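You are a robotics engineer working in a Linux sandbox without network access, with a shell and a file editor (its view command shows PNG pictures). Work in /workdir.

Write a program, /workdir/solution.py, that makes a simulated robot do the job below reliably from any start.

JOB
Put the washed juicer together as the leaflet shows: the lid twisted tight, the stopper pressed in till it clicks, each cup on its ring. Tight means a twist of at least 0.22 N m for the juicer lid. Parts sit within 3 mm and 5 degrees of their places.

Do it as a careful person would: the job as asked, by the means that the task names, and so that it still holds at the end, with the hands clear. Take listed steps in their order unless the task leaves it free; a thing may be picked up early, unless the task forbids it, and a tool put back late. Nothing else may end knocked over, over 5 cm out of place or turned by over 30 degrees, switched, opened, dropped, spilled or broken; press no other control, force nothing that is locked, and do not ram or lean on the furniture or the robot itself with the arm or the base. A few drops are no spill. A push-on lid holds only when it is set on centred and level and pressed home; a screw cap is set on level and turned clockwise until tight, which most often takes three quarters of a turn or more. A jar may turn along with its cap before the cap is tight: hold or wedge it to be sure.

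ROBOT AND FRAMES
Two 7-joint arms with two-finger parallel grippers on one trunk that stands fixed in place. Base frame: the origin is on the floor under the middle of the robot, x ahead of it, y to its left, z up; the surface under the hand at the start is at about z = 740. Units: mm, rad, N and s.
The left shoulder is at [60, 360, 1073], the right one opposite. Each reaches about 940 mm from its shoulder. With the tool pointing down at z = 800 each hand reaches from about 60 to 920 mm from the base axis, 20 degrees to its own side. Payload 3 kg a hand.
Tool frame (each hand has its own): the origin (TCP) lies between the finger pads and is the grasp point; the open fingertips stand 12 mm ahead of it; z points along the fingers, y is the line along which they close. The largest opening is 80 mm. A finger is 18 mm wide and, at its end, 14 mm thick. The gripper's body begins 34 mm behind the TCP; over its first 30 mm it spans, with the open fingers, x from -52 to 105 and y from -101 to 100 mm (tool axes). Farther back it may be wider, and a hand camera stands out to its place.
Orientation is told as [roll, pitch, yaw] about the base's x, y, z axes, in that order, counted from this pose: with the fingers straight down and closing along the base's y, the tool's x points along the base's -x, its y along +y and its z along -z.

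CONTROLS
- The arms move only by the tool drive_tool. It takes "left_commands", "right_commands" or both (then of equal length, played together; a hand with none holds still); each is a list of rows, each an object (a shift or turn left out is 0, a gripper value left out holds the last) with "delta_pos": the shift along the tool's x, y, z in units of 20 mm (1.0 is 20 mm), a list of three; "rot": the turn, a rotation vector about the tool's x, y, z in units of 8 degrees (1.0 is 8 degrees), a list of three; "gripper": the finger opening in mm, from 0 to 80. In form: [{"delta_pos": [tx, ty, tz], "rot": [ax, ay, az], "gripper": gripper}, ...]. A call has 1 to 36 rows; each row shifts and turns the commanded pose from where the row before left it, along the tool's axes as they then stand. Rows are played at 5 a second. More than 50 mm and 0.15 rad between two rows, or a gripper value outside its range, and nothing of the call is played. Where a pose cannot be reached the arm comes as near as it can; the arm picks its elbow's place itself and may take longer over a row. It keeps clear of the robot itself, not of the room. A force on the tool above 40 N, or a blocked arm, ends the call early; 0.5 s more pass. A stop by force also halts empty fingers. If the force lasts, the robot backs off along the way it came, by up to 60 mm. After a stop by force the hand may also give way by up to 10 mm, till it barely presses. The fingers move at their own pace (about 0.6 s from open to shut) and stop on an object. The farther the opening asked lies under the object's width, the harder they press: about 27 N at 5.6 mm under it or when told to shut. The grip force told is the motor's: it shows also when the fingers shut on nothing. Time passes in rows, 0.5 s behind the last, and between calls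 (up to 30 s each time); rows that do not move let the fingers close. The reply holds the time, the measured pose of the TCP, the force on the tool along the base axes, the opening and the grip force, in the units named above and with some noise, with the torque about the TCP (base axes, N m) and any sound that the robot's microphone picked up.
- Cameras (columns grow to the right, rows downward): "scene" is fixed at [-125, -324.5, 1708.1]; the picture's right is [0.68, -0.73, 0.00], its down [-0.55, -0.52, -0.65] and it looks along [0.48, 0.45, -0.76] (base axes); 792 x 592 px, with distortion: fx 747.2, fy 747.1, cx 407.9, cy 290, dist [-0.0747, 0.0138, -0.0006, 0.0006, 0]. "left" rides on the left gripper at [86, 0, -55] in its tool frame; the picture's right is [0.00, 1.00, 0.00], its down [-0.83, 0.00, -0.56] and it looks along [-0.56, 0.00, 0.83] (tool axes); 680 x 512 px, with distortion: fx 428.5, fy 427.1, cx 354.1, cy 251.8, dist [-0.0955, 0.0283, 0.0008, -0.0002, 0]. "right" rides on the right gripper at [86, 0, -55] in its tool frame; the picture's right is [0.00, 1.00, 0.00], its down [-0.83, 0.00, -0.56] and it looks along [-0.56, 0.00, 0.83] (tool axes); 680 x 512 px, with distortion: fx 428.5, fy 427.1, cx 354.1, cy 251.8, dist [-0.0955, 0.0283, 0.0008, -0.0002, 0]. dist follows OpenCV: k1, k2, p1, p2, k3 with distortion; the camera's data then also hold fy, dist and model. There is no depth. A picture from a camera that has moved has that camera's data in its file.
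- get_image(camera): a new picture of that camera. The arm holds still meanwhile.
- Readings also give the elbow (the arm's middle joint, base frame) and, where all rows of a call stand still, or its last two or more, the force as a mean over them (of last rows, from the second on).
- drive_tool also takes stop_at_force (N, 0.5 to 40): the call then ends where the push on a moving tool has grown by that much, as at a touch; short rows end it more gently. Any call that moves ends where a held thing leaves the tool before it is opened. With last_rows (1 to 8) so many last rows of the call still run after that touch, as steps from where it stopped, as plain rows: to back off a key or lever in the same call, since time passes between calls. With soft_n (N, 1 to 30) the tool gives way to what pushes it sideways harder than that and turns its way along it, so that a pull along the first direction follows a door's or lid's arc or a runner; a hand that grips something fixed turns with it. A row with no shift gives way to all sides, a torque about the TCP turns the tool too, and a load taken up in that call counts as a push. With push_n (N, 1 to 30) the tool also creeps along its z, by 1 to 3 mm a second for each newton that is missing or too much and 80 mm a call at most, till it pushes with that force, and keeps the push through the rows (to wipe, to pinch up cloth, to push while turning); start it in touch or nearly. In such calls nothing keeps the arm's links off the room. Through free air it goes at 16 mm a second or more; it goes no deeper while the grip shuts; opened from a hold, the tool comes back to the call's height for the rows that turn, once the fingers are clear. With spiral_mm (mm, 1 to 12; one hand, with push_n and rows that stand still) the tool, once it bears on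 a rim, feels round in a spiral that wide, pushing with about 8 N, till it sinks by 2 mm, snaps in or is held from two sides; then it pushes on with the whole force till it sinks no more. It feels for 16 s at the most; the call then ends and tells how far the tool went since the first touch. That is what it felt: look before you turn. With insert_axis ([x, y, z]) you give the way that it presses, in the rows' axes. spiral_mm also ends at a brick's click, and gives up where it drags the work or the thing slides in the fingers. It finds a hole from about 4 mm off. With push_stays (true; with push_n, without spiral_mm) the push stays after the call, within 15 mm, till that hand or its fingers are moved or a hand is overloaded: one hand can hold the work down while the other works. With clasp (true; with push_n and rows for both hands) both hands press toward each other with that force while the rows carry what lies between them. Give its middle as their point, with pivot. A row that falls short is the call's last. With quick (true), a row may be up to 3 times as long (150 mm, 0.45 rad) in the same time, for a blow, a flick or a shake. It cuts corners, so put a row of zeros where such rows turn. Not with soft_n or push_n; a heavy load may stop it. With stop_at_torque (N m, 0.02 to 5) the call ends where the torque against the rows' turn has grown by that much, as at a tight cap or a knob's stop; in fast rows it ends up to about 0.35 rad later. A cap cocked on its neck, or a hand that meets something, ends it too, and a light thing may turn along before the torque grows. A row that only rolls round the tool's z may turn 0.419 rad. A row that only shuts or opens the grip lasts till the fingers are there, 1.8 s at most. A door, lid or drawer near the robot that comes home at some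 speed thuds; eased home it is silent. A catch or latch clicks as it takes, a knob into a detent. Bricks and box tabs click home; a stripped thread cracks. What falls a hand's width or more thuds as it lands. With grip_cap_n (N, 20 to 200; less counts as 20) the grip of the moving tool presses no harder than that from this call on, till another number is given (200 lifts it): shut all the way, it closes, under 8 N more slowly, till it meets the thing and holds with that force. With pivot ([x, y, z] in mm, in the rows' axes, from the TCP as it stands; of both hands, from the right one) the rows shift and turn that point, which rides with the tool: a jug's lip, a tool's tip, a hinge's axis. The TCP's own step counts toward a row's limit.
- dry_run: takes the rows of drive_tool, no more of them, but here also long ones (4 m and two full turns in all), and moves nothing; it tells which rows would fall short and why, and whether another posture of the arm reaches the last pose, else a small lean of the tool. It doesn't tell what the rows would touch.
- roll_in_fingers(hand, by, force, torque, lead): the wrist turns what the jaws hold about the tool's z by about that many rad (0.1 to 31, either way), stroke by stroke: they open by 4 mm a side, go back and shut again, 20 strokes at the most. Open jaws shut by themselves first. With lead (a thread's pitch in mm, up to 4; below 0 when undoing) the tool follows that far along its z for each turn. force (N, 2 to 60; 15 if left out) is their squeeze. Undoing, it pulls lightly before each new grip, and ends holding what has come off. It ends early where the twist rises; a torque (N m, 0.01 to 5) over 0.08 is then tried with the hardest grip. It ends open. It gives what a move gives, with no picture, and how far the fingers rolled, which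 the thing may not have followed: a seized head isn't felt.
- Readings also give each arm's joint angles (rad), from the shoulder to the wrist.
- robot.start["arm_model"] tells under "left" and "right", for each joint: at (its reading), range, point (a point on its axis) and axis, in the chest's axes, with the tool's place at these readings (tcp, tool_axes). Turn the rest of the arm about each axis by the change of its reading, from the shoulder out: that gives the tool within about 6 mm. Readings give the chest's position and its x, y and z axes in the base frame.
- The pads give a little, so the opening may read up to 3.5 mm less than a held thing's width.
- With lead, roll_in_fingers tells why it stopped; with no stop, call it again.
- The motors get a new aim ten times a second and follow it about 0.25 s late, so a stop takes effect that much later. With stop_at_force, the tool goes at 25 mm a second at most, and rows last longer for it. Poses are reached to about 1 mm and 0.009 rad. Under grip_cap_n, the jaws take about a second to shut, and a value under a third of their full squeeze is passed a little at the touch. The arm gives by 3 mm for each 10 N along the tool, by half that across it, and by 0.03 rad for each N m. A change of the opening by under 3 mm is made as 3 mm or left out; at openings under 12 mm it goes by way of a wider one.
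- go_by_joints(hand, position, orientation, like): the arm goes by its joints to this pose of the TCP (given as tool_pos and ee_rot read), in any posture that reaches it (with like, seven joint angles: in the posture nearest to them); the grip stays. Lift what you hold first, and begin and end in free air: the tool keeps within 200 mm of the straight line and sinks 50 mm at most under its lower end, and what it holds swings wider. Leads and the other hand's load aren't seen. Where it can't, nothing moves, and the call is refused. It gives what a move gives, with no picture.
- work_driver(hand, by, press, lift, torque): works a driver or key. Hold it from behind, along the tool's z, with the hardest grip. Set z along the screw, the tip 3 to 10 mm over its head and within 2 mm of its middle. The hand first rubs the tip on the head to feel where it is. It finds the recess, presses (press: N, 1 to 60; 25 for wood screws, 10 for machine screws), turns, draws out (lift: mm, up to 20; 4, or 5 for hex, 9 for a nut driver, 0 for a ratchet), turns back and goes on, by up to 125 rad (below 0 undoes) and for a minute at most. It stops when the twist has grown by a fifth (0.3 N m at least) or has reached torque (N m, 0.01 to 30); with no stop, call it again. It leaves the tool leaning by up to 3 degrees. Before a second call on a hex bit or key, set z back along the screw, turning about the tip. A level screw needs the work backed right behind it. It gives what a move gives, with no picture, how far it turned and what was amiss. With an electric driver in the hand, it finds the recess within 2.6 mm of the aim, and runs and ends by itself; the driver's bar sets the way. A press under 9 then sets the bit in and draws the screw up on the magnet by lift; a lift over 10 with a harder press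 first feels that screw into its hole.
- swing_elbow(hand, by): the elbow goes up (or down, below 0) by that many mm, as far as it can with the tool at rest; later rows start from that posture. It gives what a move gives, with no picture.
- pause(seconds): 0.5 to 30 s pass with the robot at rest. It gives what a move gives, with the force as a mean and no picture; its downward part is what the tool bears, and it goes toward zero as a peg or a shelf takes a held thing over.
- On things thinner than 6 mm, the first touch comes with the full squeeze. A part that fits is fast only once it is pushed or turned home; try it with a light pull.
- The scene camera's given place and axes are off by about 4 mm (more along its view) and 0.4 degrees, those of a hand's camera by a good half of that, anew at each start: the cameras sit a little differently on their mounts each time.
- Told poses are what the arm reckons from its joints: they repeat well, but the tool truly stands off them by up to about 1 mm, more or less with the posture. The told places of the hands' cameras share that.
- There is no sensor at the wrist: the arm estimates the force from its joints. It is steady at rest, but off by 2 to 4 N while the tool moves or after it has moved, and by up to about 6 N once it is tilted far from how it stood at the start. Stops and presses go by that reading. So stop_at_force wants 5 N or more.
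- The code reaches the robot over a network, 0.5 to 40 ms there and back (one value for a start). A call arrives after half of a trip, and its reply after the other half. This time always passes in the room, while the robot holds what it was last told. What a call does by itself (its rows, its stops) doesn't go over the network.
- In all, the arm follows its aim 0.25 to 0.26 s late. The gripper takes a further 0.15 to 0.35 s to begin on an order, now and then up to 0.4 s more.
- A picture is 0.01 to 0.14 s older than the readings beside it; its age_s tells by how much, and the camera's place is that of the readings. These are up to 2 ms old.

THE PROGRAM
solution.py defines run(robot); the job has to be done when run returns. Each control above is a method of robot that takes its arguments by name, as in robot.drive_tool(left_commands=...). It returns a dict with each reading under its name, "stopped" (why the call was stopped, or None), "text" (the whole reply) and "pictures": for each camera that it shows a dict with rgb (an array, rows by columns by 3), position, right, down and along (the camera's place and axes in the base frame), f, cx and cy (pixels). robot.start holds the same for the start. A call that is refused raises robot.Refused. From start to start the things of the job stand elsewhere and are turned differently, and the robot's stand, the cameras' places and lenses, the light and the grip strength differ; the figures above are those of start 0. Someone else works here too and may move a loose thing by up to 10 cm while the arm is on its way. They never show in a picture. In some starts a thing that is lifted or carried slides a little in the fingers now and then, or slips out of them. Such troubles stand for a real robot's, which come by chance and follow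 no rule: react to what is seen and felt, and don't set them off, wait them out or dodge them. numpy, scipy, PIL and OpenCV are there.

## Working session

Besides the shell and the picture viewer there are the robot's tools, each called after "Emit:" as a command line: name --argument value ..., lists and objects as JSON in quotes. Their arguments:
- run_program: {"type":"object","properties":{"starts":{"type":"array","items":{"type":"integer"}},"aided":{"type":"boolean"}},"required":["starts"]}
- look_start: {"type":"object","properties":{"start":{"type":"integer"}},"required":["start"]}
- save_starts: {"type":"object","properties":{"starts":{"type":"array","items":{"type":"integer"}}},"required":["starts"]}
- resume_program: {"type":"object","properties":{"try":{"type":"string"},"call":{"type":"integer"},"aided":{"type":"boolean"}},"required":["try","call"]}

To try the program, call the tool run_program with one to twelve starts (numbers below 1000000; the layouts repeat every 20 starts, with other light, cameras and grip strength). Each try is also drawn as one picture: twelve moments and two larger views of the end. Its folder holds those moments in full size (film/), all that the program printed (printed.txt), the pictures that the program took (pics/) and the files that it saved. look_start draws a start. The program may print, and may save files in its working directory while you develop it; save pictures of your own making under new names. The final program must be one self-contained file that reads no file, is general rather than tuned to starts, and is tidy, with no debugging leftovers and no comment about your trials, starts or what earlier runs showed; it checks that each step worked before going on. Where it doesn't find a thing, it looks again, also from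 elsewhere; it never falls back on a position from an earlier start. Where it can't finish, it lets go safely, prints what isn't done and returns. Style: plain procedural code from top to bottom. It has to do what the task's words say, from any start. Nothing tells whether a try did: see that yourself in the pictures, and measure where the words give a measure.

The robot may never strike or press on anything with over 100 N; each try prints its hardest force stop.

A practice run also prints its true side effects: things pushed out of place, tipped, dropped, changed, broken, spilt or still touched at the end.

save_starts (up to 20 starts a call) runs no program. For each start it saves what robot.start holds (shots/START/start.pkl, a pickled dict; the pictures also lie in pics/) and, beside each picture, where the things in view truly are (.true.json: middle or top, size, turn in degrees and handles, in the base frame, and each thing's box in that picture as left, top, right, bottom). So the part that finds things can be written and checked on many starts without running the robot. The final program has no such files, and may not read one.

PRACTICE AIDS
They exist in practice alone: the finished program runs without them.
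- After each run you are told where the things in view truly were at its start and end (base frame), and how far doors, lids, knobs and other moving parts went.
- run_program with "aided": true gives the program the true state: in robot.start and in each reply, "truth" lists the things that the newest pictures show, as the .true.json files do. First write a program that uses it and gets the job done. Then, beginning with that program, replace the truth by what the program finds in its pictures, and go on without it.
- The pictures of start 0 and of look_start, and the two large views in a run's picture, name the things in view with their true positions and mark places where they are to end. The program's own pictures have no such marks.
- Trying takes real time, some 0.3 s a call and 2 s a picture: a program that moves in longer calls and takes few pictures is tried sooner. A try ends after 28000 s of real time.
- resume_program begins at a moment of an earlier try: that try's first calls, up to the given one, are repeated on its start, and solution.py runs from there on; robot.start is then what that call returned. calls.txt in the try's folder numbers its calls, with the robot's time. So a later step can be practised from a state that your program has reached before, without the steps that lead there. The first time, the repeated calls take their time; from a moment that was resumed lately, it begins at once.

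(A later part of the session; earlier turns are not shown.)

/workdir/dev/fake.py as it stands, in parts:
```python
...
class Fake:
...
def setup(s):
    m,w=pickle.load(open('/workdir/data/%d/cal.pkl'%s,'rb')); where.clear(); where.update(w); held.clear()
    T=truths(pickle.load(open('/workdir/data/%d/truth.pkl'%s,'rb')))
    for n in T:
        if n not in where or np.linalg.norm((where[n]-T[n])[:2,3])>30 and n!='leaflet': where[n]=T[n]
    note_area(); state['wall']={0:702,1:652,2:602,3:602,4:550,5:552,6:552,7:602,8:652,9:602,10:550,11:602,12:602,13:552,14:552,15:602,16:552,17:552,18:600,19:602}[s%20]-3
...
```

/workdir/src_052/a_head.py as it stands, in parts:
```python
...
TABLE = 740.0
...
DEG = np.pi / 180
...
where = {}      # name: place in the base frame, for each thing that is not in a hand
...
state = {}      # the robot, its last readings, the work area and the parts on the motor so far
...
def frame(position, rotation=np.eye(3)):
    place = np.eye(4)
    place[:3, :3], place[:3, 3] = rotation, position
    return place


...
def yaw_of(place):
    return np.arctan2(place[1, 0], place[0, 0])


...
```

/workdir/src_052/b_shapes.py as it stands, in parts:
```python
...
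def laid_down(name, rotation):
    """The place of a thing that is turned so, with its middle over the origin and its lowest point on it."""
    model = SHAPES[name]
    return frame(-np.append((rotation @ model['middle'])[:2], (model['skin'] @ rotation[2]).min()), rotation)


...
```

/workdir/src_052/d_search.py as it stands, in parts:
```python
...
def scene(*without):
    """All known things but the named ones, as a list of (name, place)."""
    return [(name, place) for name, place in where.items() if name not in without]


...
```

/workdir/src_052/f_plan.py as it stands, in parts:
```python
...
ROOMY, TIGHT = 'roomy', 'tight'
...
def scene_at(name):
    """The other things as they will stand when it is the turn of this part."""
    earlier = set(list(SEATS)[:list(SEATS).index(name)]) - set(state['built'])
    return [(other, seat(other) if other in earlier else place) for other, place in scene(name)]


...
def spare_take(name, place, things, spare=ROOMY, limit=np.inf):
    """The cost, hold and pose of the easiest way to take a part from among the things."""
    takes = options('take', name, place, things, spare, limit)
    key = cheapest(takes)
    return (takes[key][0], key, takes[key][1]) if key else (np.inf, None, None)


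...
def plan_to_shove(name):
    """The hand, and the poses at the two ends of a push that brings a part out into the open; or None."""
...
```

View /workdir/runs/053_start273/film.png

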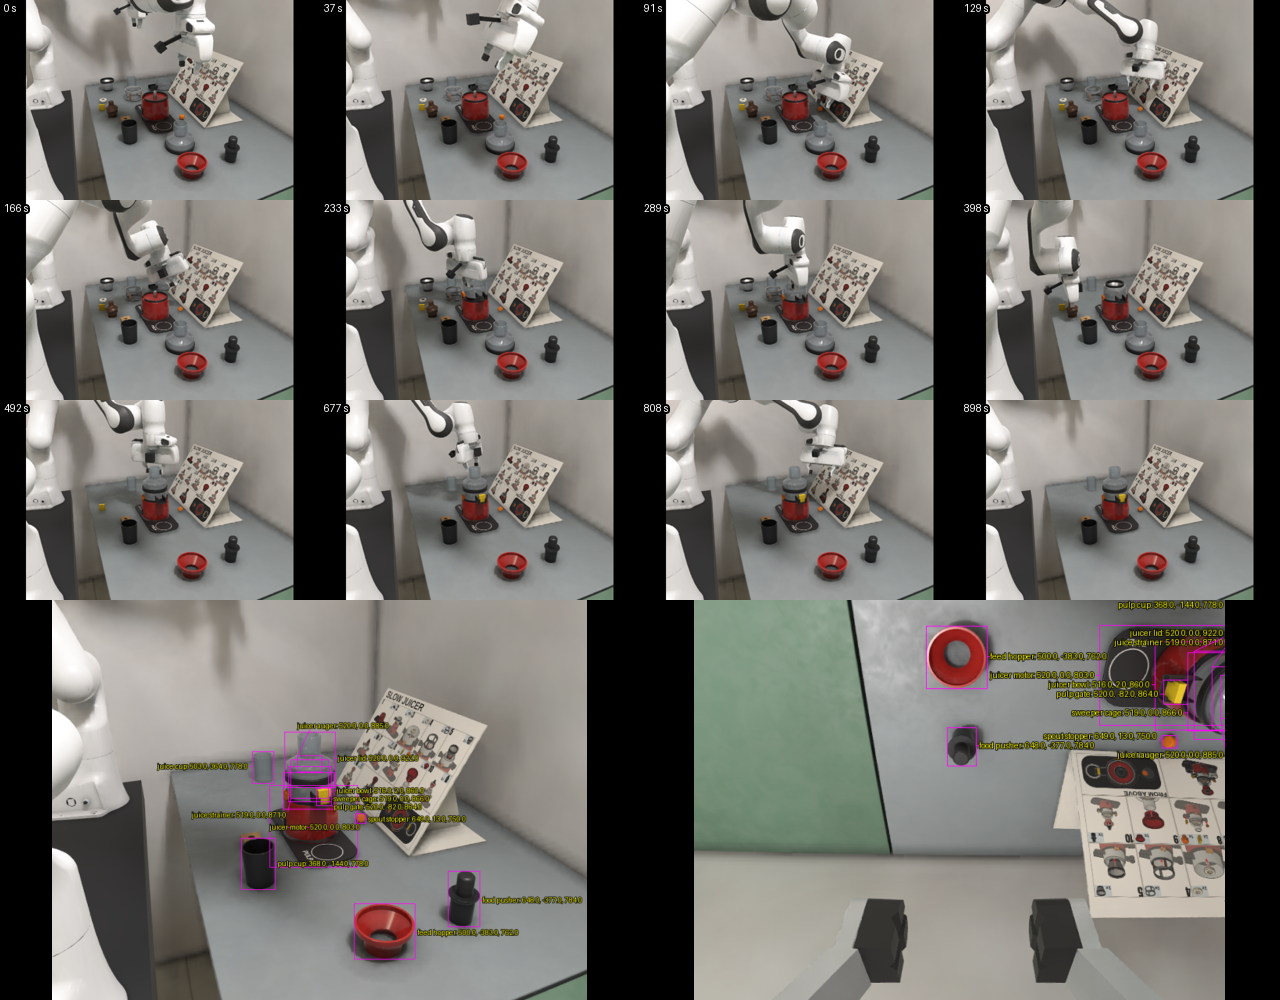

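```bash
cd /workdir; sed -n 60,112p runs/053_start273/calls.txt | cut -c1-150; cat src/g_look.py
```

```text
60 82.1 s drive_tool
61 83.7 s drive_tool
62 83.8 s get_image
63 85.7 s drive_tool
64 88.2 s drive_tool
65 88.2 s get_image
66 91.3 s drive_tool
67 92.8 s drive_tool
68 92.8 s dry_run
69 93.9 s drive_tool
70 96.2 s drive_tool
71 96.2 s get_image
72 96.4 s dry_run
73 97.7 s drive_tool
74 99.0 s drive_tool
75 100.1 s go_by_joints
76 100.1 s get_image
77 100.3 s dry_run
78 102.2 s drive_tool
79 103.3 s go_by_joints
80 103.3 s get_image
81 108.9 s dry_run
82 110.2 s drive_tool
83 112.1 s drive_tool
84 113.4 s drive_tool
85 115.2 s drive_tool
86 115.3 s dry_run
87 116.6 s drive_tool
88 117.9 s drive_tool
89 120.0 s drive_tool
90 121.3 s drive_tool
91 122.4 s drive_tool
92 122.4 s get_image
93 122.6 s dry_run
94 124.8 s drive_tool
95 125.8 s drive_tool
96 125.8 s get_image
97 126.0 s dry_run
98 127.4 s drive_tool
99 129.3 s drive_tool
100 129.4 s get_image
101 139.0 s dry_run
102 140.3 s drive_tool
103 142.6 s drive_tool
104 144.9 s drive_tool
105 146.2 s drive_tool
106 147.6 s drive_tool
107 149.1 s drive_tool
108 149.1 s dry_run
109 150.2 s drive_tool
110 151.3 s drive_tool
111 155.1 s drive_tool
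112 156.2 s go_by_joints
# ---------------------------------------------------------------- looking round

# Where the left hand looks from, as x, y, pitch and yaw in degrees; the right hand mirrors it.
STATIONS = [(560, 330, 0, 70), (640, 340, 0, 0), (640, 340, 22, 0), (450, 340, 28, 0),
            (450, 120, 28, 0), (640, 120, 22, 0), (640, 120, 0, 0), (560, 260, 0, -90)]
LOOK_HEIGHT = 1085
LOW, HIGH = np.array([230, -480]), np.array([1000, 740])


def look_from(hand, poses):
    """Pictures from those of the poses to which there is a clear way."""
    views = []
    park(OTHER[hand])
    set_grip(hand, 80)
    for pose in poses:
        way = clear_way(hand, pose)
        if way:
            follow(hand, way)
            views.append(look(hand))
    return views


def sweep():
    """Pictures of the whole table."""
    views = []
    for hand in HANDS:
        poses = np.array([[x, SIDE[hand] * y, LOOK_HEIGHT, 0, pitch * DEG, SIDE[hand] * yaw * DEG]
                          for x, y, pitch, yaw in STATIONS])
        room = clearance(hand, poses, 80, scene(), PARKED[OTHER[hand]])[0].min(1)
        views += look_from(hand, poses[room > 20])
    return views


def views_of(point, heights, number=3):
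    """Pictures of a point from several sides, each from the least of the heights over it that is safe."""
    stations = {hand: [] for hand in HANDS}
    for hand in HANDS:
        for yaw in np.arange(-135, 136, 45) * DEG:
            poses = unwound(hand, [[*point + high * UP - ahead * (high + 40) * heading(yaw), 0, pitch * DEG, yaw]
                                   for pitch, ahead in ((-10, 0.6), (0, 0.4), (22, 0.08)) for high in heights])
            room, beyond = clearance(hand, poses, 80, scene(), PARKED[OTHER[hand]])
            costs = np.max([strain(hand, moved(poses, lift * UP)) for lift in (0, 40)], 0)
            sight = np.linspace(point + 25 * UP, poses[:, :3] + tool_axes(poses) @ LENS[:3, 3], 30)
            costs += 150 * np.any([gap(name, local(where[name], sight)).min(0) < 5 for name in state['built']], 0)
            costs += 0.3 * (poses[:, 2] - point[2]) + 10 * yaw ** 2 - 0.05 * SIDE[hand] * point[1]
            costs = np.where((room.min(1) > 25) & (beyond == 0), np.minimum(costs, 900), 999)
            stations[hand].append((costs.min(), yaw, poses[costs.argmin()]))
        stations[hand] = sorted(stations[hand], key=lambda station: station[0])[:number]
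    hand = min(HANDS, key=lambda hand: sum(station[0] for station in stations[hand]))
    in_turn = sorted(stations[hand], key=lambda station: station[1])
    return look_from(hand, [pose for cost, _, pose in in_turn if cost < 900])


def best_fit(views, name, place, spreads, pivot=None):
    """Fits a thing within each spread in turn; a later, wider one has to fit clearly better, the more so
    the fewer edges there are to tell by. Gives how well the views bear the thing out, and its place.
    Colour counts less than in a search, as it fades in shadow."""
    results = [fit(views, name, place, surroundings(name), spread, pivot) for spread in spreads]
    qualities = np.array([merit(result, 0.45) for result in results])
    k = np.argmax(qualities - np.linspace(0, 1.3 / (results[0]['count'] + 15) ** 0.5, len(spreads)))
    return qualities[k], results[k]['place']


def surroundings(*without):
    """All things but the named ones, with those in the hands."""
    loads = [(name, tool_frame(pose_of(hand)) @ inside) for hand, (name, inside) in held.items() if name not in without]
    return scene(*without) + loads


def on_seat(name, ideal, views):
    """Looks for a part on its seat, where it may be cocked."""
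    turn = 2.0 * bool(SHAPES[name]['period'])
    spreads = [freedom([1.2, 1.2, 0.7], [0.5, 0.5, turn]), freedom([4, 4, 5], [5, 5, 2 * turn])]
    return best_fit(views, name, ideal, spreads, carry(ideal, SHAPES[name]['middle']))


def anyhow(views, name, low, high, spots=()):
    """Looks for a part that stands or lies on the table between two corners."""
    low = np.maximum(low, [state['table'][:, 0].min() - 80, LOW[1]])
    high = np.maximum(np.minimum(high, [state['area'][2] - 20, state['wall'] - 15]), low + 60)
    spots = [*spots, *odd_spots(views, name, low, high)]
    return better(search(views, name, low, high), search_fallen(views, name, spots))


def or_leaning(finding, views, name, spots):
    """A finding or, if it is not sure, a clearly better one of the part leaning on something near one of the spots."""
    if finding[0] >= SURE or not views:
        return finding
    leaning = search_fallen(views, name, spots, leaning=True)
    return leaning if leaning[0] > max(finding[0] + 0.1, 0.33) else finding


def right_way_up(views, name, place):
    """The gate and the cage differ from themselves upside down only by a few edges at their ends."""
    middle = SHAPES[name]['middle']
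    ways = [place, place @ shifted(np.array([0, 0, 0, 0, np.pi, 0]), middle)]
    results = [fit(views, name, way, scene(name), leeway(name, way, 1.5, 2), carry(way, middle)) for way in ways]
    k = np.argmax([result['edges'] - 0.02 * way[2, 2] for result, way in zip(results, ways)])
    return max(merit(result, 0.45) for result in results), results[k]['place']


def look_closer(name, quality, place):
    """Looks from close by at a part that may have fallen over, or that has been seen only dimly."""
    two_faced = name in ('gate', 'cage')
    if quality == 0 or quality > SURE and tilt_of(place) < FALLEN and not two_faced:
        return quality, place
    where[name] = place
    spot = np.append(carry(place, SHAPES[name]['middle'])[:2], TABLE)
    views = views_of(spot, SHAPES[name]['reach'] + np.array([60, 90, 120, 170, 230]))
    del where[name]
    if views:
        flat = better(search(views, name, spot[:2] - 25, spot[:2] + 25), search_fallen(views, name, [spot]))
        quality, place = or_leaning(flat, views, name, [spot])
    return right_way_up(views, name, place) if views and two_faced and quality > SEEN else (quality, place)


def find(name):
    """Looks for a lost part: on its seat if it was lost there, on the table close by, all over the table
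    and behind the motor, and last whether it has been caught on the juicer."""
    near, goal, views, best = state['lost'][name], seat(name), [], (0.0, None)
    at_seat = near[2] > TABLE + 4 and np.linalg.norm((near - goal[:3, 3])[:2]) < 110
    seat_views = views_of(goal[:3, 3], (130, 180, 230)) if at_seat else []
    if seat_views:
        best = better(*[on_seat(name, frame(lift * UP) @ goal, seat_views) for lift in (0, 12, 25, 38)])
    if best[0] < SURE:
        below = np.append(near[:2], TABLE)
        views = views_of(below, (200, 270, 345))
        best = better(best, look_closer(name, *anyhow(views, name, near[:2] - 170, near[:2] + 170, [below])))
    if best[0] < SURE:
        behind = where['motor'][:3, 3] + 115 * heading(0)
        views = views_of(behind, (200, 270, 345)) + views
        best = better(best, look_closer(name, *anyhow(views[:3], name, behind[:2] - [70, 170], behind[:2] + 170)))
    if best[0] < SURE:
        best = better(best, look_closer(name, *anyhow(views + sweep(), name, LOW, HIGH)))
    around = [0 * UP] + [25 * heading(angle) for angle in np.arange(0, 360, 60) * DEG]
    spots = [goal[:3, 3] + aside + lift * UP for aside in around for lift in (4, 24, 44)]
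    best = or_leaning(best, seat_views, name, spots)
    if best[0] < SEEN:
        raise Trouble('the %s is not to be seen' % name)
    where[name] = best[1]
    del state['lost'][name]


def lose(name):
    state['lost'][name] = carry(where.pop(name), SHAPES[name]['middle'] * [1, 1, 0])


def note_wall(views):
    """Notes where the left edge of the table runs, along which there is a wall: the first long edge past the things."""
    ys = np.arange(max(place[1, 3] for _, place in scene()) + 10, 900, 2.0)
    shown = layer(views, [open_pixels(view, []) for view in views], np.arange(300, 800, 6.0), ys, TABLE, 3.0)[0].mean(0)
    state['wall'] = ys[np.argmax(shown >= 0.75 * shown.max())]


def note_area():
    """Notes how far the things reach to the left, to the right and to the back: so far there is no wall."""
    skin = np.vstack([carry(place, SHAPES[name]['skin']) for name, place in scene()])
    state['area'] = (max(skin[:, 1].max() + 25, 470), min(skin[:, 1].min() - 25, -470), skin[:, 0].max() + 25)
    state['table'] = cv2.convexHull(np.array([place[:2, 3] for _, place in scene()], np.float32))[:, 0]


def red_at_notch(views, place):
    """Tells which way round the motor stands: its red top shows through the notch in its dark rim."""
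    spots = carry(place, ring(53.6, 99, arc=(258, 282))[:, :3])
    shown = np.concatenate([view['colours'][cell(view, project(view, spots)[0])][in_sight(view, spots, [])]
                            for view in views])
    return (shown >> COLOURS.index('red') & 1).sum() / (len(shown) + 1)


def survey():
    """Finds all things, and from them the true places of the cameras and the room there is to work in."""
    views, doubtful = sweep(), []
    for name in list(SHAPES)[:-2]:
        quality, place = search(views, name, LOW, HIGH, 3.0 if name in ('motor', 'leaflet') else 1.5)
        if name == 'motor':
            if quality < SEEN:
                raise Trouble('the motor is not to be seen')
            where[name] = fit(views, name, place, [], on_table(name))['place']
            calibrate(views, [name])
            ways_round = [where[name], where[name] @ upright([0, 0, 0], np.pi)]
            where[name] = max(ways_round, key=lambda way: red_at_notch(views, way))
        elif quality > SEEN or name in SEATS:
            where[name] = place
        if name in SEATS and quality < SURE:
            doubtful.append(name)
    for _ in range(2):
        calibrate(views, [name for name in where if name != 'leaflet' and name not in doubtful])
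    for name in doubtful:
        lose(name)
    note_wall(views)
    note_area()
    for name in doubtful:
        find(name)
    note_area()


def see_load(hand, view):
    """Measures how a part sits in the fingers; if it has slid, till the result stays the same."""
    name = held[hand][0]
    turn, axes = bool(SHAPES[name]['period']), upright([0, 0, 0], pose_of(hand)[5])[:3, :3]
    along = 2.5 if GRIPS[name]['waists'][0][3] and not turn else 1.2
    spreads = [freedom([along, 0.8, 0.8], [0.7, 0.7, 3 * turn], axes),
               freedom([along, 0.8, 7], [0.7, 1.2, 3 * turn], axes),
               freedom([4, 1.5, 7], [4, 8, 8 * turn], axes)]
    for _ in range(4):
        old = view['tool'] @ held[hand][1]
        quality, place = best_fit([view], name, old, spreads, view['tool'][:3, 3])
        if quality > SEEN:
            held[hand] = (name, np.linalg.inv(view['tool']) @ place)
        if quality > SEEN and np.linalg.norm((place - old)[:3, 3]) < 3.5:
            return


def see_seat(name, *views):
    """Measures where the seat of a part is. The bowl and the lid can only be near the axis of the motor."""
    base = SEATS[name][0]
    old = upright([*where['motor'][:2, 3], where[base][2, 3]], yaw_of(where[base]))
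    spreads = [freedom([1.2, 1.2, 0.5], [0, 0, {'motor': 0.2, 'bowl': 2.5, 'lid': 0}[base]])]
    quality, place = best_fit(views, base, old, spreads + [on_table(base, 4, 1)] * (base == 'motor'))
    if quality > SEEN:
        where[base] = upright([*place[:2, 3], old[2, 3]], yaw_of(place))
    return seat(name)
```

```bash
cd /workdir; python -c "
from PIL import Image
ims=[Image.open('runs/053_start273/pics/%s_right.png'%k) for k in ('074','081','087','092')]
W=Image.new('RGB',(1360,1024))
for i,im in enumerate(ims): W.paste(im,(680*(i%2),512*(i//2)))
W.save('/tmp/m.png')"; cat dev/vt.py | head -60
```

```text
import sys, glob, pickle, time, os
import numpy as np, cv2
exec(''.join(open(f).read() for f in sorted(glob.glob('/workdir/src/[a-d]_*.py'))), globals())
FULL={'motor':'juicer motor','leaflet':'juicer leaflet','block':'stopper block','hopper':'feed hopper','bowl':'juicer bowl','seal':'shaft seal','gate':'pulp gate','stopper':'spout stopper','auger':'juicer auger','cage':'sweeper cage','strainer':'juice strainer','lid':'juicer lid','pulp cup':'pulp cup','pusher':'food pusher','juice cup':'juice cup'}
def true_place(n,t):
    T=upright([t['centre'][0],t['centre'][1],t['foot_top_z'][0]],t['yaw']*DEG)
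    if n=='bowl': T[:3,3]=carry(T,np.array([2.7,3.3,0]))
    return T
def truths(T):
    if isinstance(T,list): T={t['name']:t for t in T}
    return {n:true_place(n,T[f]) for n,f in FULL.items() if f in T}
def loadview(path,hand=None,told=False):
    d=pickle.load(open(path+'.pkl','rb')); p=d['pic']; r=d['r'] or {}
    C=np.array(p['position'],float); R=np.array([p['right'],p['down'],p['along']],float); u,_,v=np.linalg.svd(R); cam=frame(C,(u@v).T)
    if hand is None:
        hand=min(HANDS,key=lambda h:np.linalg.norm(np.array(r[h+'_tool_pos'])-C))
    if hand+'_tool_pos' in r and not told: tool=tool_frame(np.array(list(r[hand+'_tool_pos'])+list(r[hand+'_ee_rot'])))
    else: tool=cam@np.linalg.inv(LENS)
    v=make_view(p,hand,tool,r.get(hand+'_grip_width',80)); v['pic']=p; v['truth']=truths(d['truth'] or []); v['name']=path.split('/')[-1]; v['told']=cam; v['r']=r
    return v
def undist(v):
    p=v['pic']; return cv2.undistort(p['rgb'],v['lens'],np.array(p['dist']))
def draw(v,group,others=[],size=460,edges=True,gain=0.7,full=False):
    m=expected(v,*group[0],others,np.zeros(3)); im=(255*(undist(v)/255.)**gain).astype(np.uint8)[:,:,::-1]
    pts=m['pixels']
    if len(pts)==0 or full: lo=np.zeros(2,int); hi=v['size']
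    else: lo=np.maximum(pts.min(0)-14,0).astype(int); hi=np.minimum(pts.max(0)+14,v['size']).astype(int)
    k=size/max(hi-lo)
    im=cv2.resize(im[lo[1]:hi[1],lo[0]:hi[0]],None,fx=k,fy=k,interpolation=cv2.INTER_CUBIC)
    if edges:
        for p in ((v['points']-lo+.5)*k).astype(int):
            if 0<=p[0]<im.shape[1] and 0<=p[1]<im.shape[0]: im[p[1],p[0]]=(255,255,0)
    if len(pts):
        ap=misses(m,np.zeros((1,6)))[1][0]/m['slack']
        for p,a in zip((pts-lo+.5)*k-.5,ap): cv2.circle(im,(int(p[0]*8),int(p[1]*8)),9,(0,255,0) if a<1.2 else (255,0,255),-1,cv2.LINE_AA,3)
    im=im[::-1,::-1].copy(); cv2.putText(im,v['name'],(3,14),0,0.5,(0,255,255),1)
    return im
def sheet(ims,name='a',W=1900):
    rows=[];cur=[];w=0
    for i in ims:
        if w+i.shape[1]>W and cur: rows.append(cur);cur=[];w=0
        cur.append(i);w+=i.shape[1]
    rows.append(cur)
    W=max(sum(i.shape[1] for i in r) for r in rows)
    out=np.zeros((sum(max(i.shape[0] for i in r) for r in rows),W,3),np.uint8);y=0
    for r in rows:
        x=0
        for i in r: out[y:y+i.shape[0],x:x+i.shape[1]]=i;x+=i.shape[1]
        y+=max(i.shape[0] for i in r)
    cv2.imwrite('/workdir/pics/'+name+'.png',out)
def mount0():
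    m=pickle.load(open('/workdir/dev/mount0.pkl','rb'))
    for h in HANDS:
        a=np.array([m[h[0]+str(i)] for i in range(6)]); mount[h]=frame(a[:3],Rotation.from_rotvec(-a[3:]/1000).as_matrix())
```

View /tmp/m.png

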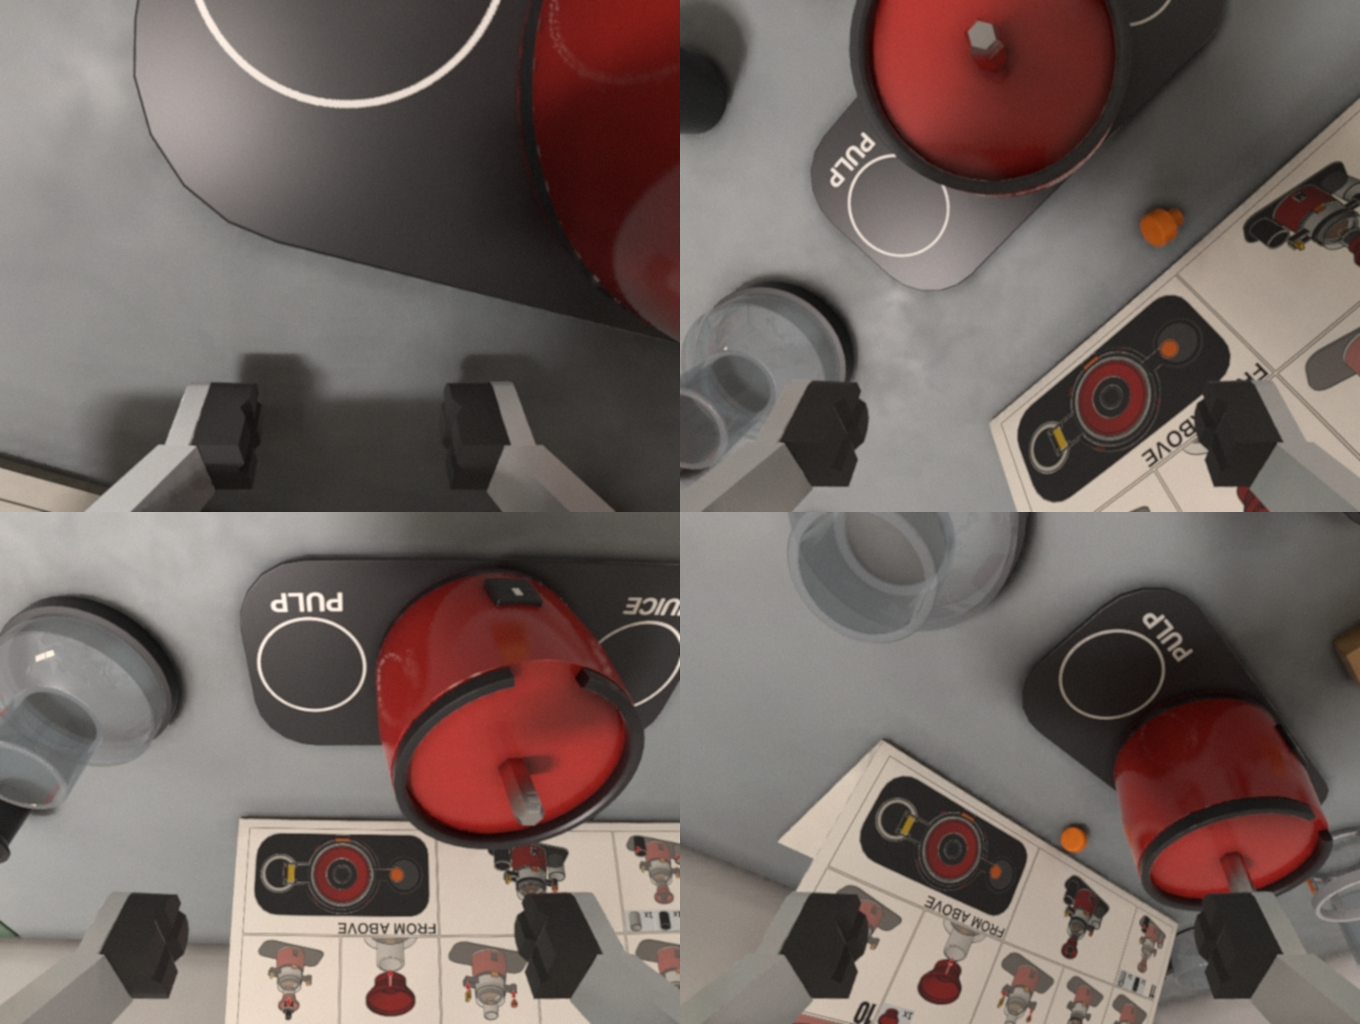

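```bash
cd /workdir/dev; export OMP_NUM_THREADS=1 OPENBLAS_NUM_THREADS=1; cat > t80.py <<'E'
import fake,sys
from fake import *
G=fake.G
def start(s):
    for store in (where,held,mount,state): store.clear()
    r=Fake(); state.update(robot=r,readings=r.start,built=['motor'],failed=[],blocked=[],lost={},snapped=False); setup(s)
def lying(name,xy,tilt,yaw):
    R=(Rotation.from_euler('z',yaw*DEG)*Rotation.from_euler('y',tilt*DEG)).as_matrix()
    return frame([*xy,TABLE])@laid_down(name,R)
if __name__=='__main__':
  for tilt in (66,90):
   for yaw in (-120,-105,-90,-75):
    start(33); where['stopper']=lying('stopper',[649,13],tilt,yaw)
    n='stopper'; t=time.time()
    a=[spare_take(n,where[n],sc,sp)[0] for sc in (scene(n),scene_at(n)) for sp in (ROOMY,TIGHT)]
    p=plan_to_shove(n)
    print(tilt,yaw,np.round(a),None if not p else (p[0],(p[1]/[1,1,1,DEG,DEG,DEG]).round(),(p[2]-p[1])[:2].round()),'%.1f'%(time.time()-t),flush=True)
  print(where['leaflet'][:3,3],yaw_of(where['leaflet'])/DEG,where['motor'][:3,3])
E
python t80.py
```

```text
66 -120 [inf inf inf inf] ('right', array([642.,  46., 756.,  13.,   0., 220.]), array([  6., -35.])) 10.9
66 -105 [inf inf inf inf] ('right', array([642.,  47., 756.,  13.,   0., 220.]), array([  6., -35.])) 10.2
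66 -90 [inf inf inf inf] ('right', array([642.,  47., 756.,  13.,   0., 220.]), array([  6., -35.])) 7.9
66 -75 [inf inf inf inf] ('right', array([642.,  47., 756.,  13.,   0., 220.]), array([  6., -35.])) 8.3
90 -120 [inf inf inf inf] ('right', array([642.,  46., 756.,  13.,   0., 220.]), array([  6., -35.])) 10.5
90 -105 [inf inf inf inf] ('right', array([642.,  47., 756.,  13.,   0., 220.]), array([  6., -35.])) 10.8
90 -90 [inf inf inf inf] ('right', array([642.,  46., 756.,  13.,   0., 220.]), array([  6., -35.])) 10.8
90 -75 [inf inf inf inf] ('right', array([642.,  46., 756.,  13.,   0., 220.]), array([  6., -35.])) 11.4
[773.  33. 740.] -92.0 [ 5.20454432e+02 -2.91938940e-01  7.40000000e+02]
```

```bash
cd /workdir/dev; ls -t | head -20; grep -l "\.json" *.py; cat ../runs/053_start273/pics/081_right.json; cat $(grep -l red_at_notch t*.py | head -1)
```

```text
t80.py
t77.py
_e.py
t76.py
t75.py
t74.py
t73.py
t72.py
t71.py
t70.py
vt.py
build.py
wrap.py
drill.py
drill2.py
rv.py
fake.py
t69.py
t68.py
t67.py
t74.py
{"position": [563.5, -18.2, 1023.4], "right": [0.7092, 0.705, -0.0036], "down": [0.6893, -0.6923, 0.2138], "along": [0.1483, -0.154, -0.9769], "f": 428.5, "cx": 354.1, "cy": 251.8, "fy": 427.1, "dist": [-0.0955, 0.0283, 0.0008, -0.0002, 0], "model": "radial", "age_s": 0.021}
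```

```bash
cd /workdir; cat src/d_search.py; sed -n 1,80p src/c_vision.py
```

```text
# ---------------------------------------------------------------- finding things

GRID = 2.0
SURE, SEEN = 0.42, 0.25


def scene(*without):
    """All known things but the named ones, as a list of (name, place)."""
    return [(name, place) for name, place in where.items() if name not in without]


def on_table(name, shift=3.0, turn=3.0):
    return freedom([shift, shift, 0.5], [0, 0, turn if SHAPES[name]['period'] else 0])


def open_pixels(view, blockers):
    """A map of the pixels that are not covered by the fingers or the given things."""
    covered = np.zeros(view['size'][::-1], np.uint8)
    for name, place in blockers + view['fingers']:
        skin = SHAPES[name]['skin']
        pixels, depth = project(view, carry(place, skin[skin[:, 2] > 8] if name == 'motor' else skin))
        if (depth > 20).any():
            cv2.fillConvexPoly(covered, cv2.convexHull(pixels[depth > 20].astype(np.int32)), 1)
    return covered == 0


def layer(views, masks, xs, ys, z, slack):
    """How well the views together show an edge of each direction, and each colour, over a level plane:
    from 0 to 255."""
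    grid = np.stack([*np.meshgrid(xs, ys, indexing='ij'), np.full((len(xs), len(ys)), z)], -1).reshape(-1, 3)
    total, count = np.zeros((SECTORS + len(COLOURS), len(grid)), np.float32), np.full(len(grid), 0.3, np.float32)
    for view, mask in zip(views, masks):
        pixels, depth = project(view, grid)
        seen = np.nonzero(in_picture(view, pixels) & mask[cell(view, pixels)])[0]
        pixels, reach = pixels[seen].astype(np.float32), slack * view['lens'][0, 0] / depth[seen]
        index = cell(view, pixels)
        steps = [project(view, grid[seen] + axis)[0] - pixels for axis in np.eye(3)[:2]]
        for sector in range(SECTORS):
            along = steps[0] * np.cos(sector * np.pi / SECTORS) + steps[1] * np.sin(sector * np.pi / SECTORS)
            way = view['points'][view['nearest'][(sector_of(along[:, ::-1] * [-1, 1]), *index)]] - pixels
            total[sector, seen] += np.exp(-0.5 * np.minimum((way ** 2).sum(1) / reach ** 2, 50))
        total[SECTORS:, seen] += view['colours'][index] >> np.arange(len(COLOURS))[:, None] & 1
        count[seen] += 1
    return np.round(255 * total / count).astype(np.uint8).reshape(-1, len(xs), len(ys))


def guesses(views, name, low, high, blockers, slack=1.5, number=5):
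    """The likeliest places of a thing that stands on the table between the corners low and high."""
    model, margin = SHAPES[name], int(SHAPES[name]['radius'] / GRID) + 16
    xs, ys = [np.arange(low[i] - margin * GRID, high[i] + margin * GRID, GRID) for i in (0, 1)]
    masks = [open_pixels(view, blockers) for view in views]
    marks = model['marks'][::len(model['marks']) // 90 + 1]
    paint = [(SECTORS + COLOURS.index(colour), spots[::len(spots) // 15 + 1]) for colour, spots in model['paint']]
    heights = {round(z) for points in [marks] + [spots for _, spots in paint] for z in points[:, 2]}
    strips = np.array_split(xs, len(xs) // 80 + 1)
    layers = {z: np.hstack([layer(views, masks, strip, ys, TABLE + z, slack) for strip in strips]) for z in heights}

    def mean(kinds, points):
        cells = np.round(points[:, :2] / GRID).astype(int) + margin
        total = np.zeros((len(xs) - 2 * margin, len(ys) - 2 * margin), np.uint16)
        for kind, (i, j), z in zip(kinds, cells, points[:, 2]):
            total += layers[round(z)][kind, i:i + len(total), j:j + total.shape[1]]
        return total / (255 * len(points))

    yaws = np.arange(0, model['period'] or 1e-3, min(2.5 * slack / model['radius'], 0.2))
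    score, best_yaw = 0.0, 0.0
    for yaw in yaws:
        turn = upright([0, 0, 0], yaw)
        kinds = sector_of(carry(turn, marks[:, 3:]))
        value = mean(kinds, carry(turn, marks[:, :3]))
        for kind, spots in paint:
            value = value * (0.25 + mean([kind] * len(spots), carry(turn, spots)))
        score, best_yaw = np.maximum(score, value), np.where(value > score, yaw, best_yaw)
    grid = np.stack(np.meshgrid(xs[margin:-margin], ys[margin:-margin], [TABLE], indexing='ij'), -1)[:, :, 0]
    for other, place in scene(name):
        if place[2, 3] < TABLE + 3:
            score[gap(other, local(place, grid + 3 * UP)) < 3] = 0
            score[np.linalg.norm(grid - place[:3, 3], axis=-1) < 25] = 0
    found = []
    for _ in range(number):
        k = np.unravel_index(score.argmax(), score.shape)
        found.append(upright(grid[k], best_yaw[k]))
        score[np.linalg.norm(grid - grid[k], axis=-1) < 8] = 0
    return found


def merit(result, by_colour=0.7):
    """How well the views bear a fit out, from 0 to 1."""
    return result['edges'] * (1 - by_colour + by_colour * result['colour']) * result['count'] / (result['count'] + 10)


def better(*findings):
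    """The best of some findings, each a (quality, place)."""
    return max(findings, key=lambda finding: finding[0])


def search(views, name, low, high, slack=1.5):
    """The best place for a thing on the table, and how well the views bear it out."""
    blockers = [thing for thing in scene(name) if thing[0] in ('motor', 'leaflet')]
    best = (0.0, None)
    for place in guesses(views, name, low, high, blockers, slack):
        near = [view for view in views if in_picture(view, project(view, carry(place, SHAPES[name]['skin']))[0]).any()]
        result = fit(near, name, place, scene(name), on_table(name, 2 * slack, 2.0), starts=40)
        best = better(best, (merit(result), result['place']))
    return best


def leeway(name, place, shift, turn):
    """How far the place of a thing that stands or lies somewhere may be off."""
    return on_table(name, shift, turn) if tilt_of(place) < 2 * DEG else freedom([shift, shift, 1.0], [2, 2, turn])


def odd_spots(views, name, low, high, number=10):
    """Points on the table at which the views show edges and the colour of a thing, and no known thing stands."""
    model = SHAPES[name]
    xs, ys = [np.arange(low[i], high[i], 4.0) for i in (0, 1)]
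    masks = [open_pixels(view, scene(name)) for view in views]
    shown = layer(views, masks, xs, ys, TABLE + 0.7 * model['radius'], 3.0) / 255
    edges, colour = [cv2.GaussianBlur(part, (0, 0), model['reach'] / 8)
                     for part in (shown[:SECTORS].mean(0), shown[SECTORS + COLOURS.index(model['paint'][-1][0])])]
    score, grid = edges * (0.1 + colour), np.stack(np.meshgrid(xs, ys, [TABLE], indexing='ij'), -1)[:, :, 0]
    spots = []
    while len(spots) < number and score.max() > 0:
        spots.append(grid[np.unravel_index(score.argmax(), score.shape)])
        score[np.linalg.norm(grid - spots[-1], axis=-1) < 0.7 * model['reach']] = 0
    return spots


def room_round(name, place):
    """How near a thing at a place comes to the others; below zero it would be inside one."""
    skin = carry(place, SHAPES[name]['skin'])
    return min(gap(other, local(theirs, skin)).min() for other, theirs in scene(name))


def search_fallen(views, name, spots, leaning=False):
    """The best place for a thing that has fallen near one of the spots, on to the table or on to the
    plate of the motor, and how well the views bear it out. One that leans on another may have any tilt."""
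    model, best = SHAPES[name], (0.0, None)
    sides = np.arange(0, model['period'] or 1e-3, 60 * DEG)
    rests = [(tilt * np.sin(side), tilt * np.cos(side)) for tilt in range(15, 180, 25) for side in sides]
    for spot in spots:
        on_plate = gap('motor', local(where['motor'], spot + 3 * UP)) < 0
        spot = spot + 6 * UP * on_plate
        near = [view for view in views if in_picture(view, project(view, spot + 10 * UP)[0])]
        near = sorted(near, key=lambda view: not in_sight(view, spot + [model['reach'] * UP], scene(name))[0])[:5]
        for rest in rests if leaning else model['rests'] + [(0, 0)] * int(on_plate):
            lying = laid_down(name, Rotation.from_rotvec(np.array([*rest, 0]) * DEG).as_matrix())
            turns, trials = model['period'] or rest[1] % 180, []
            spread = freedom([model['reach'] / 4] * 2 + [1 + 4 * leaning], [8 * leaning] * 2 + [8 * bool(turns)])
            for place in [upright(spot, yaw) @ lying for yaw in np.arange(0, 360 if turns else 1, 20) * DEG]:
                if room_round(name, place) > -8 - model['reach'] / 3:
                    result = fit(near, name, place, scene(name), spread, carry(place, model['middle']), starts=48)
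                    trials.append((merit(result), result['place']))
            for _, place in sorted(trials, key=lambda trial: -trial[0])[:2]:
                middle = carry(place, model['middle'])
                result = fit(near, name, place, scene(name), leeway(name, place, 3, 4), middle)
                if -8 < room_round(name, result['place']) < (10 if leaning else np.inf):
                    best = better(best, (merit(result), result['place']))
        if best[0] > SURE + 0.08:
            break
    return best


def sighting(view, name, place):
    """How far a view shows a thing off its place, as x, y, z and yaw; the weight of that; and how it
    changes with a twist of the camera. None if the thing does not show well."""
    spread = freedom([2.5, 2.5, 2.5 if name == 'pads' else 1.5], [0, 0, bool(SHAPES[name]['period'])])
    result = fit([dict(view, fingers=[]) if name == 'pads' else view], name, place, scene(name), spread, starts=40)
    if result['edges'] < 0.4 or result['count'] < 0.3 * len(SHAPES[name]['marks']):
        return None
    model, camera, parts = result['models'][0], camera_of(view), [0, 1, 2, 5]
    apart = misses(model, result['twist'][None])[1][0]
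    rates = np.einsum('ni,nij->nj', model['normals'], model['rates'])[:, parts]
    known = (rates.T * np.exp(-0.5 * (apart / model['slack']) ** 2) / model['slack'] ** 2) @ rates * 0.3
    spread = np.linalg.inv(known + np.diag([1e-3, 1e-3, 1e-3, 1.0])) + np.diag([0.3, 0.3, 0.5, 0.003]) ** 2
    effect = -np.kron(np.eye(2), camera[:3, :3])
    effect[:3, 3:] = -np.cross(camera[:3, :3].T, place[:3, 3] - camera[:3, 3]).T
    seen = np.append((result['place'] - place)[:3, 3], yaw_of(result['place'] @ np.linalg.inv(place)))
    return seen, np.linalg.inv(spread), effect[parts]


def calibrate(views, names):
    """Adjusts the mounts of the cameras and the places of the things till all views agree, and show
    the pads of the open fingers where they are."""
    size = 12 + 3 * len(names)
    normal = np.diag(np.concatenate([np.tile([2.0] * 3 + [0.005] * 3, 2), np.tile([5, 5, 0.1], len(names))]) ** -2.0)
    mounts = [mount.setdefault(hand, np.eye(4)) for hand in HANDS]
    so_far = np.ravel([[place[:3, 3], Rotation.from_matrix(place[:3, :3]).as_rotvec()] for place in mounts])
    pull = -normal[:, :12] @ so_far
    rows = []
    for view in views:
        for n, name in enumerate([*names, 'pads']):
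            found = sighting(view, name, where.get(name, view['tool']))
            if found:
                effect = np.zeros((4, size + 3))
                effect[:, 6 * HANDS.index(view['hand']) + np.arange(6)] = found[2]
                effect[[0, 1, 3], 12 + 3 * n + np.arange(3)] = 1
                rows.append((effect[:, :size], found[1], found[0]))
    step = np.zeros(size)
    for tolerance in (1e4, 30, 10, 10):
        trust = [1 / (1 + (seen - a @ step) @ w @ (seen - a @ step) / tolerance) for a, w, seen in rows]
        step = np.linalg.solve(normal + sum(t * a.T @ w @ a for t, (a, w, _) in zip(trust, rows)),
                               pull + sum(t * a.T @ w @ seen for t, (a, w, seen) in zip(trust, rows)))
    for hand, twist in zip(HANDS, step[:12].reshape(2, 6)):
        mount[hand] = mount[hand] @ shifted(twist, np.zeros(3))
    for name, (x, y, yaw) in zip(names, step[12:].reshape(-1, 3)):
        where[name] = upright([*where[name][:2, 3] + [x, y], TABLE], yaw_of(where[name]) + yaw)


# ---------------------------------------------------------------- pictures

LENS = frame([86, 0, -55], np.array([[0, 1, 0], [-0.8273, 0, -0.5618], [-0.5618, 0, 0.8273]]).T)
SECTORS = 8
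COLOURS = ('red', 'orange', 'yellow', 'brown', 'tan', 'white', 'light', 'dark', 'plain')


def colour_maps(rgb):
    """A map with one bit for each of COLOURS, from a picture in which the lit table has the value 1."""
    hue, sat, value = cv2.split(cv2.cvtColor(rgb, cv2.COLOR_RGB2HSV))
    hue, shade = (hue + 60) % 360 - 60, min(np.median(value[:350]), 1)
    maps = dict(red=(abs(hue) < 11) & (sat > 0.3), orange=(abs(hue - 25) < 10) & (sat > 0.62),
                yellow=(abs(hue - 50) < 12) & (sat > 0.5), brown=(abs(hue - 19) < 8) & (sat > 0.28) & (value < 1.3),
                tan=(abs(hue - 31) < 7) & (abs(sat - 0.45) < 0.18), white=(sat < 0.28) & (value > 1.1 * shade),
                light=(sat < 0.25) & (value > 0.9 * shade), dark=(sat < 0.35) & (value < 0.78),
                plain=(sat < 0.2) & (value > 0.55 * shade) & (value < 1.25))
    return sum(maps[colour].astype(np.uint16) << bit for bit, colour in enumerate(COLOURS))


def find_edges(rgb):
    """Edge points to a fraction of a pixel and, for each sector of direction, a map of the nearest one."""
    dx, dy = cv2.Sobel(rgb, cv2.CV_32F, 1, 0), cv2.Sobel(rgb, cv2.CV_32F, 0, 1)
    xx, yy, xy = (dx * dx).mean(2), (dy * dy).mean(2), (dx * dy).mean(2)
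    angle = 0.5 * np.arctan2(2 * xy, xx - yy)
    size = np.sqrt((xx + yy + np.hypot(xx - yy, 2 * xy)) / 2)
    noise = max(np.median(size), 2.0)
    slopes = [(8 * size * f(angle)).astype(np.int16) for f in (np.cos, np.sin)]
    rows, cols = np.nonzero(cv2.Canny(*slopes, 8 * 1.7 * noise, 8 * 3.3 * noise, L2gradient=True))
    points, angle = np.stack([cols, rows], 1).astype(np.float32), angle[rows, cols]
    normal = np.stack([np.cos(angle), np.sin(angle)], 1)
    a, b, c = [map_coordinates(size, (points + k * normal).T[::-1], order=1, mode='nearest') for k in (-1, 0, 1)]
    points += normal * np.clip(0.5 * (a - c) / np.minimum(a - 2 * b + c, -1e-3), -0.7, 0.7)[:, None]
    nearest = np.zeros((SECTORS, *size.shape), np.uint16)
    for sector in range(SECTORS):
        chosen = np.nonzero(abs(wrap(angle - sector * np.pi / SECTORS, np.pi)) < 20 * DEG)[0]
        if len(chosen):
            others = np.ones(size.shape, np.uint8)
            others[rows[chosen], cols[chosen]] = 0
            labels = cv2.distanceTransformWithLabels(others, cv2.DIST_L2, 5, labelType=cv2.DIST_LABEL_PIXEL)[1]
            nearest[sector] = chosen[labels - 1]
    return np.vstack([points, [[-99, -99]]]).astype(np.float32), nearest


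def make_view(picture, hand, tool, opening):
    """What is kept of a picture: its edges and colours without distortion, and where it was taken."""
    lens = np.array([[picture['f'], 0, picture['cx']], [0, picture['fy'], picture['cy']], [0, 0, 1]])
    size = picture['rgb'].shape[1::-1]
    maps = cv2.initUndistortRectifyMap(lens, np.array(picture['dist']), None, lens, size, cv2.CV_32F)
    rgb = cv2.remap(picture['rgb'].astype(np.float32), *maps, cv2.INTER_CUBIC, None, cv2.BORDER_REPLICATE)
    rgb = cv2.GaussianBlur(rgb, (0, 0), 0.8)
    points, nearest = find_edges(rgb)
    greys = state.setdefault('greys', {}).setdefault(hand, [])
    greys.append(np.median(rgb[:350], (0, 1)))
    fingers = [('finger', tool @ upright([0, side * opening / 2, 0], (1 - side) * np.pi / 2)) for side in (1, -1)]
    return dict(hand=hand, tool=tool, lens=lens, size=np.array(size), points=points, nearest=nearest,
                colours=colour_maps(np.maximum(rgb, 0) / np.median(greys[:8], 0)), fingers=fingers)


def camera_of(view):
    return view['tool'] @ LENS @ mount.get(view['hand'], np.eye(4))


def project(view, points):
    """The pixels of points in the base frame, and their depths."""
    seen = local(camera_of(view), points) @ view['lens'].T
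    return seen[..., :2] / np.maximum(seen[..., 2:], 1e-3), seen[..., 2]


def in_picture(view, pixels):
    return ((pixels > 3) & (pixels < view['size'] - 4)).all(-1)


def cell(view, pixels):
    """Row and column of the pixels."""
    index = np.clip(pixels + 0.5, 0, view['size'] - 1).astype(np.intp)
    return index[..., 1], index[..., 0]


def sector_of(normals):
    return np.round(np.arctan2(normals[..., 1], normals[..., 0]) * SECTORS / np.pi).astype(np.intp) % SECTORS
```

```bash
cd /workdir/dev; cat t74.py; cat t77.py | head -50
```

```text
import vt,json
from vt import *
def survey_views(d,n=16):
    fs=sorted(glob.glob(d+'/pics/*.json'),key=lambda f:int(os.path.basename(f).split('_')[0]))
    fs=[f for f in fs if not os.path.basename(f).startswith('000') and 'true' not in f][:n]; views=[]
    for store in (where,held,mount,state): store.clear()
    for f in fs:
        p=json.load(open(f)); 
        if p['position'][2]<1050: continue
        p['rgb']=cv2.imread(f[:-5]+'.png')[:,:,::-1].copy(); hand='left' if 'left' in os.path.basename(f) else 'right'
        R=np.array([p['right'],p['down'],p['along']],float); u,_,v=np.linalg.svd(R); cam=frame(p['position'],(u@v).T)
        v=make_view(p,hand,cam@np.linalg.inv(LENS),80); v['pic']=p; v['name']=os.path.basename(f); views.append(v)
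    return views
def redness(views,place,spots,colour='red',blockers=[]):
    pts=carry(place,spots); out=[]
    for view in views:
        free=in_sight(view,pts+5*UP,blockers)
        out.append((view['colours'][cell(view,project(view,pts)[0])]>>COLOURS.index(colour)&1)[free])
    return out
if __name__=='__main__':
    d=glob.glob('/workdir/runs/'+sys.argv[1]+'*')[0]; views=survey_views(d); print(len(views))
    q,place=search(views,'motor',np.array([230,-480]),np.array([1000,740]),3.0); print(q,place[:2,3],yaw_of(place)/DEG)
    for rnd in range(2):
        ways=[place,place@upright([0,0,0],np.pi)]
        res=[fit(views,'motor',p,[],on_table('motor')) for p in ways]
        for r in res: print('  ',(r['place'][:2,3]).round(1),round(yaw_of(r['place'])/DEG,1),'edges %.3f colour %.3f merit %.3f'%(r['edges'],r['colour'],merit(r)))
        where['motor']=res[int(np.argmax([merit(r) for r in res]))]['place']; calibrate(views,['motor']); place=where['motor']
    spots=ring(53.6,99,arc=(258,282))[:,:3]
    for p in (place,place@upright([0,0,0],np.pi)):
        for c in ('red','dark'): print(round(yaw_of(p)/DEG),c,[round(float(x.mean()),1) if len(x) else None for x in redness(views,p,spots,c)])
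    sheet([draw(v,[('motor',place)],size=380,edges=False) for v in views if len(expected(v,'motor',place,[],np.zeros(3))['pixels'])>100])
"""whole survey on saved pictures"""
from t74 import *
import vt,re
exec(''.join(open(f).read() for f in sorted(glob.glob('/workdir/src/[e-z]_*.py'))), vars(vt))
G=vars(vt)
runs=sorted(sum([glob.glob('/workdir/runs/%s*'%p) for p in sys.argv[1].split()],[]),reverse=True)
for d in runs:
    s=int(re.search(r'start(\d+)',d).group(1)); T=truths(pickle.load(open('/workdir/data/%d/truth.pkl'%(20+s%20),'rb')))
    views=survey_views(d); t=time.time(); lost=[]
    state.update(area=(470,-470,900),wall=np.inf,built=['motor'],lost={})
    G['sweep']=lambda:views
    def find(n): lost.append(n); where[n]=T[n]; del state['lost'][n]
    G['find']=find; G['survey']()
    wall={0:702,1:652,2:602,3:602,4:550,5:552,6:552,7:602,8:652,9:602,10:550,11:602,12:602,13:552,14:552,15:602,16:552,17:552,18:600,19:602}[s%20]
    bad=[]
    for n in T:
        if n not in where: bad.append(n+' missing'); continue
        e=np.linalg.norm((where[n]-T[n])[:2,3]); p=SHAPES[n]['period']; y=abs(wrap(yaw_of(where[n])-yaw_of(T[n]),p))/DEG if p else 0
        if e>(12 if n=='leaflet' else 3) or y>3: bad.append('%s %.0fmm %.0fdeg'%(n,e,y))
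    print(d[-12:],s%20,'wall %+d'%(state['wall']-wall),'doubt',lost,'BAD' if bad else '',bad,'%.0fs'%(time.time()-t),flush=True)
```

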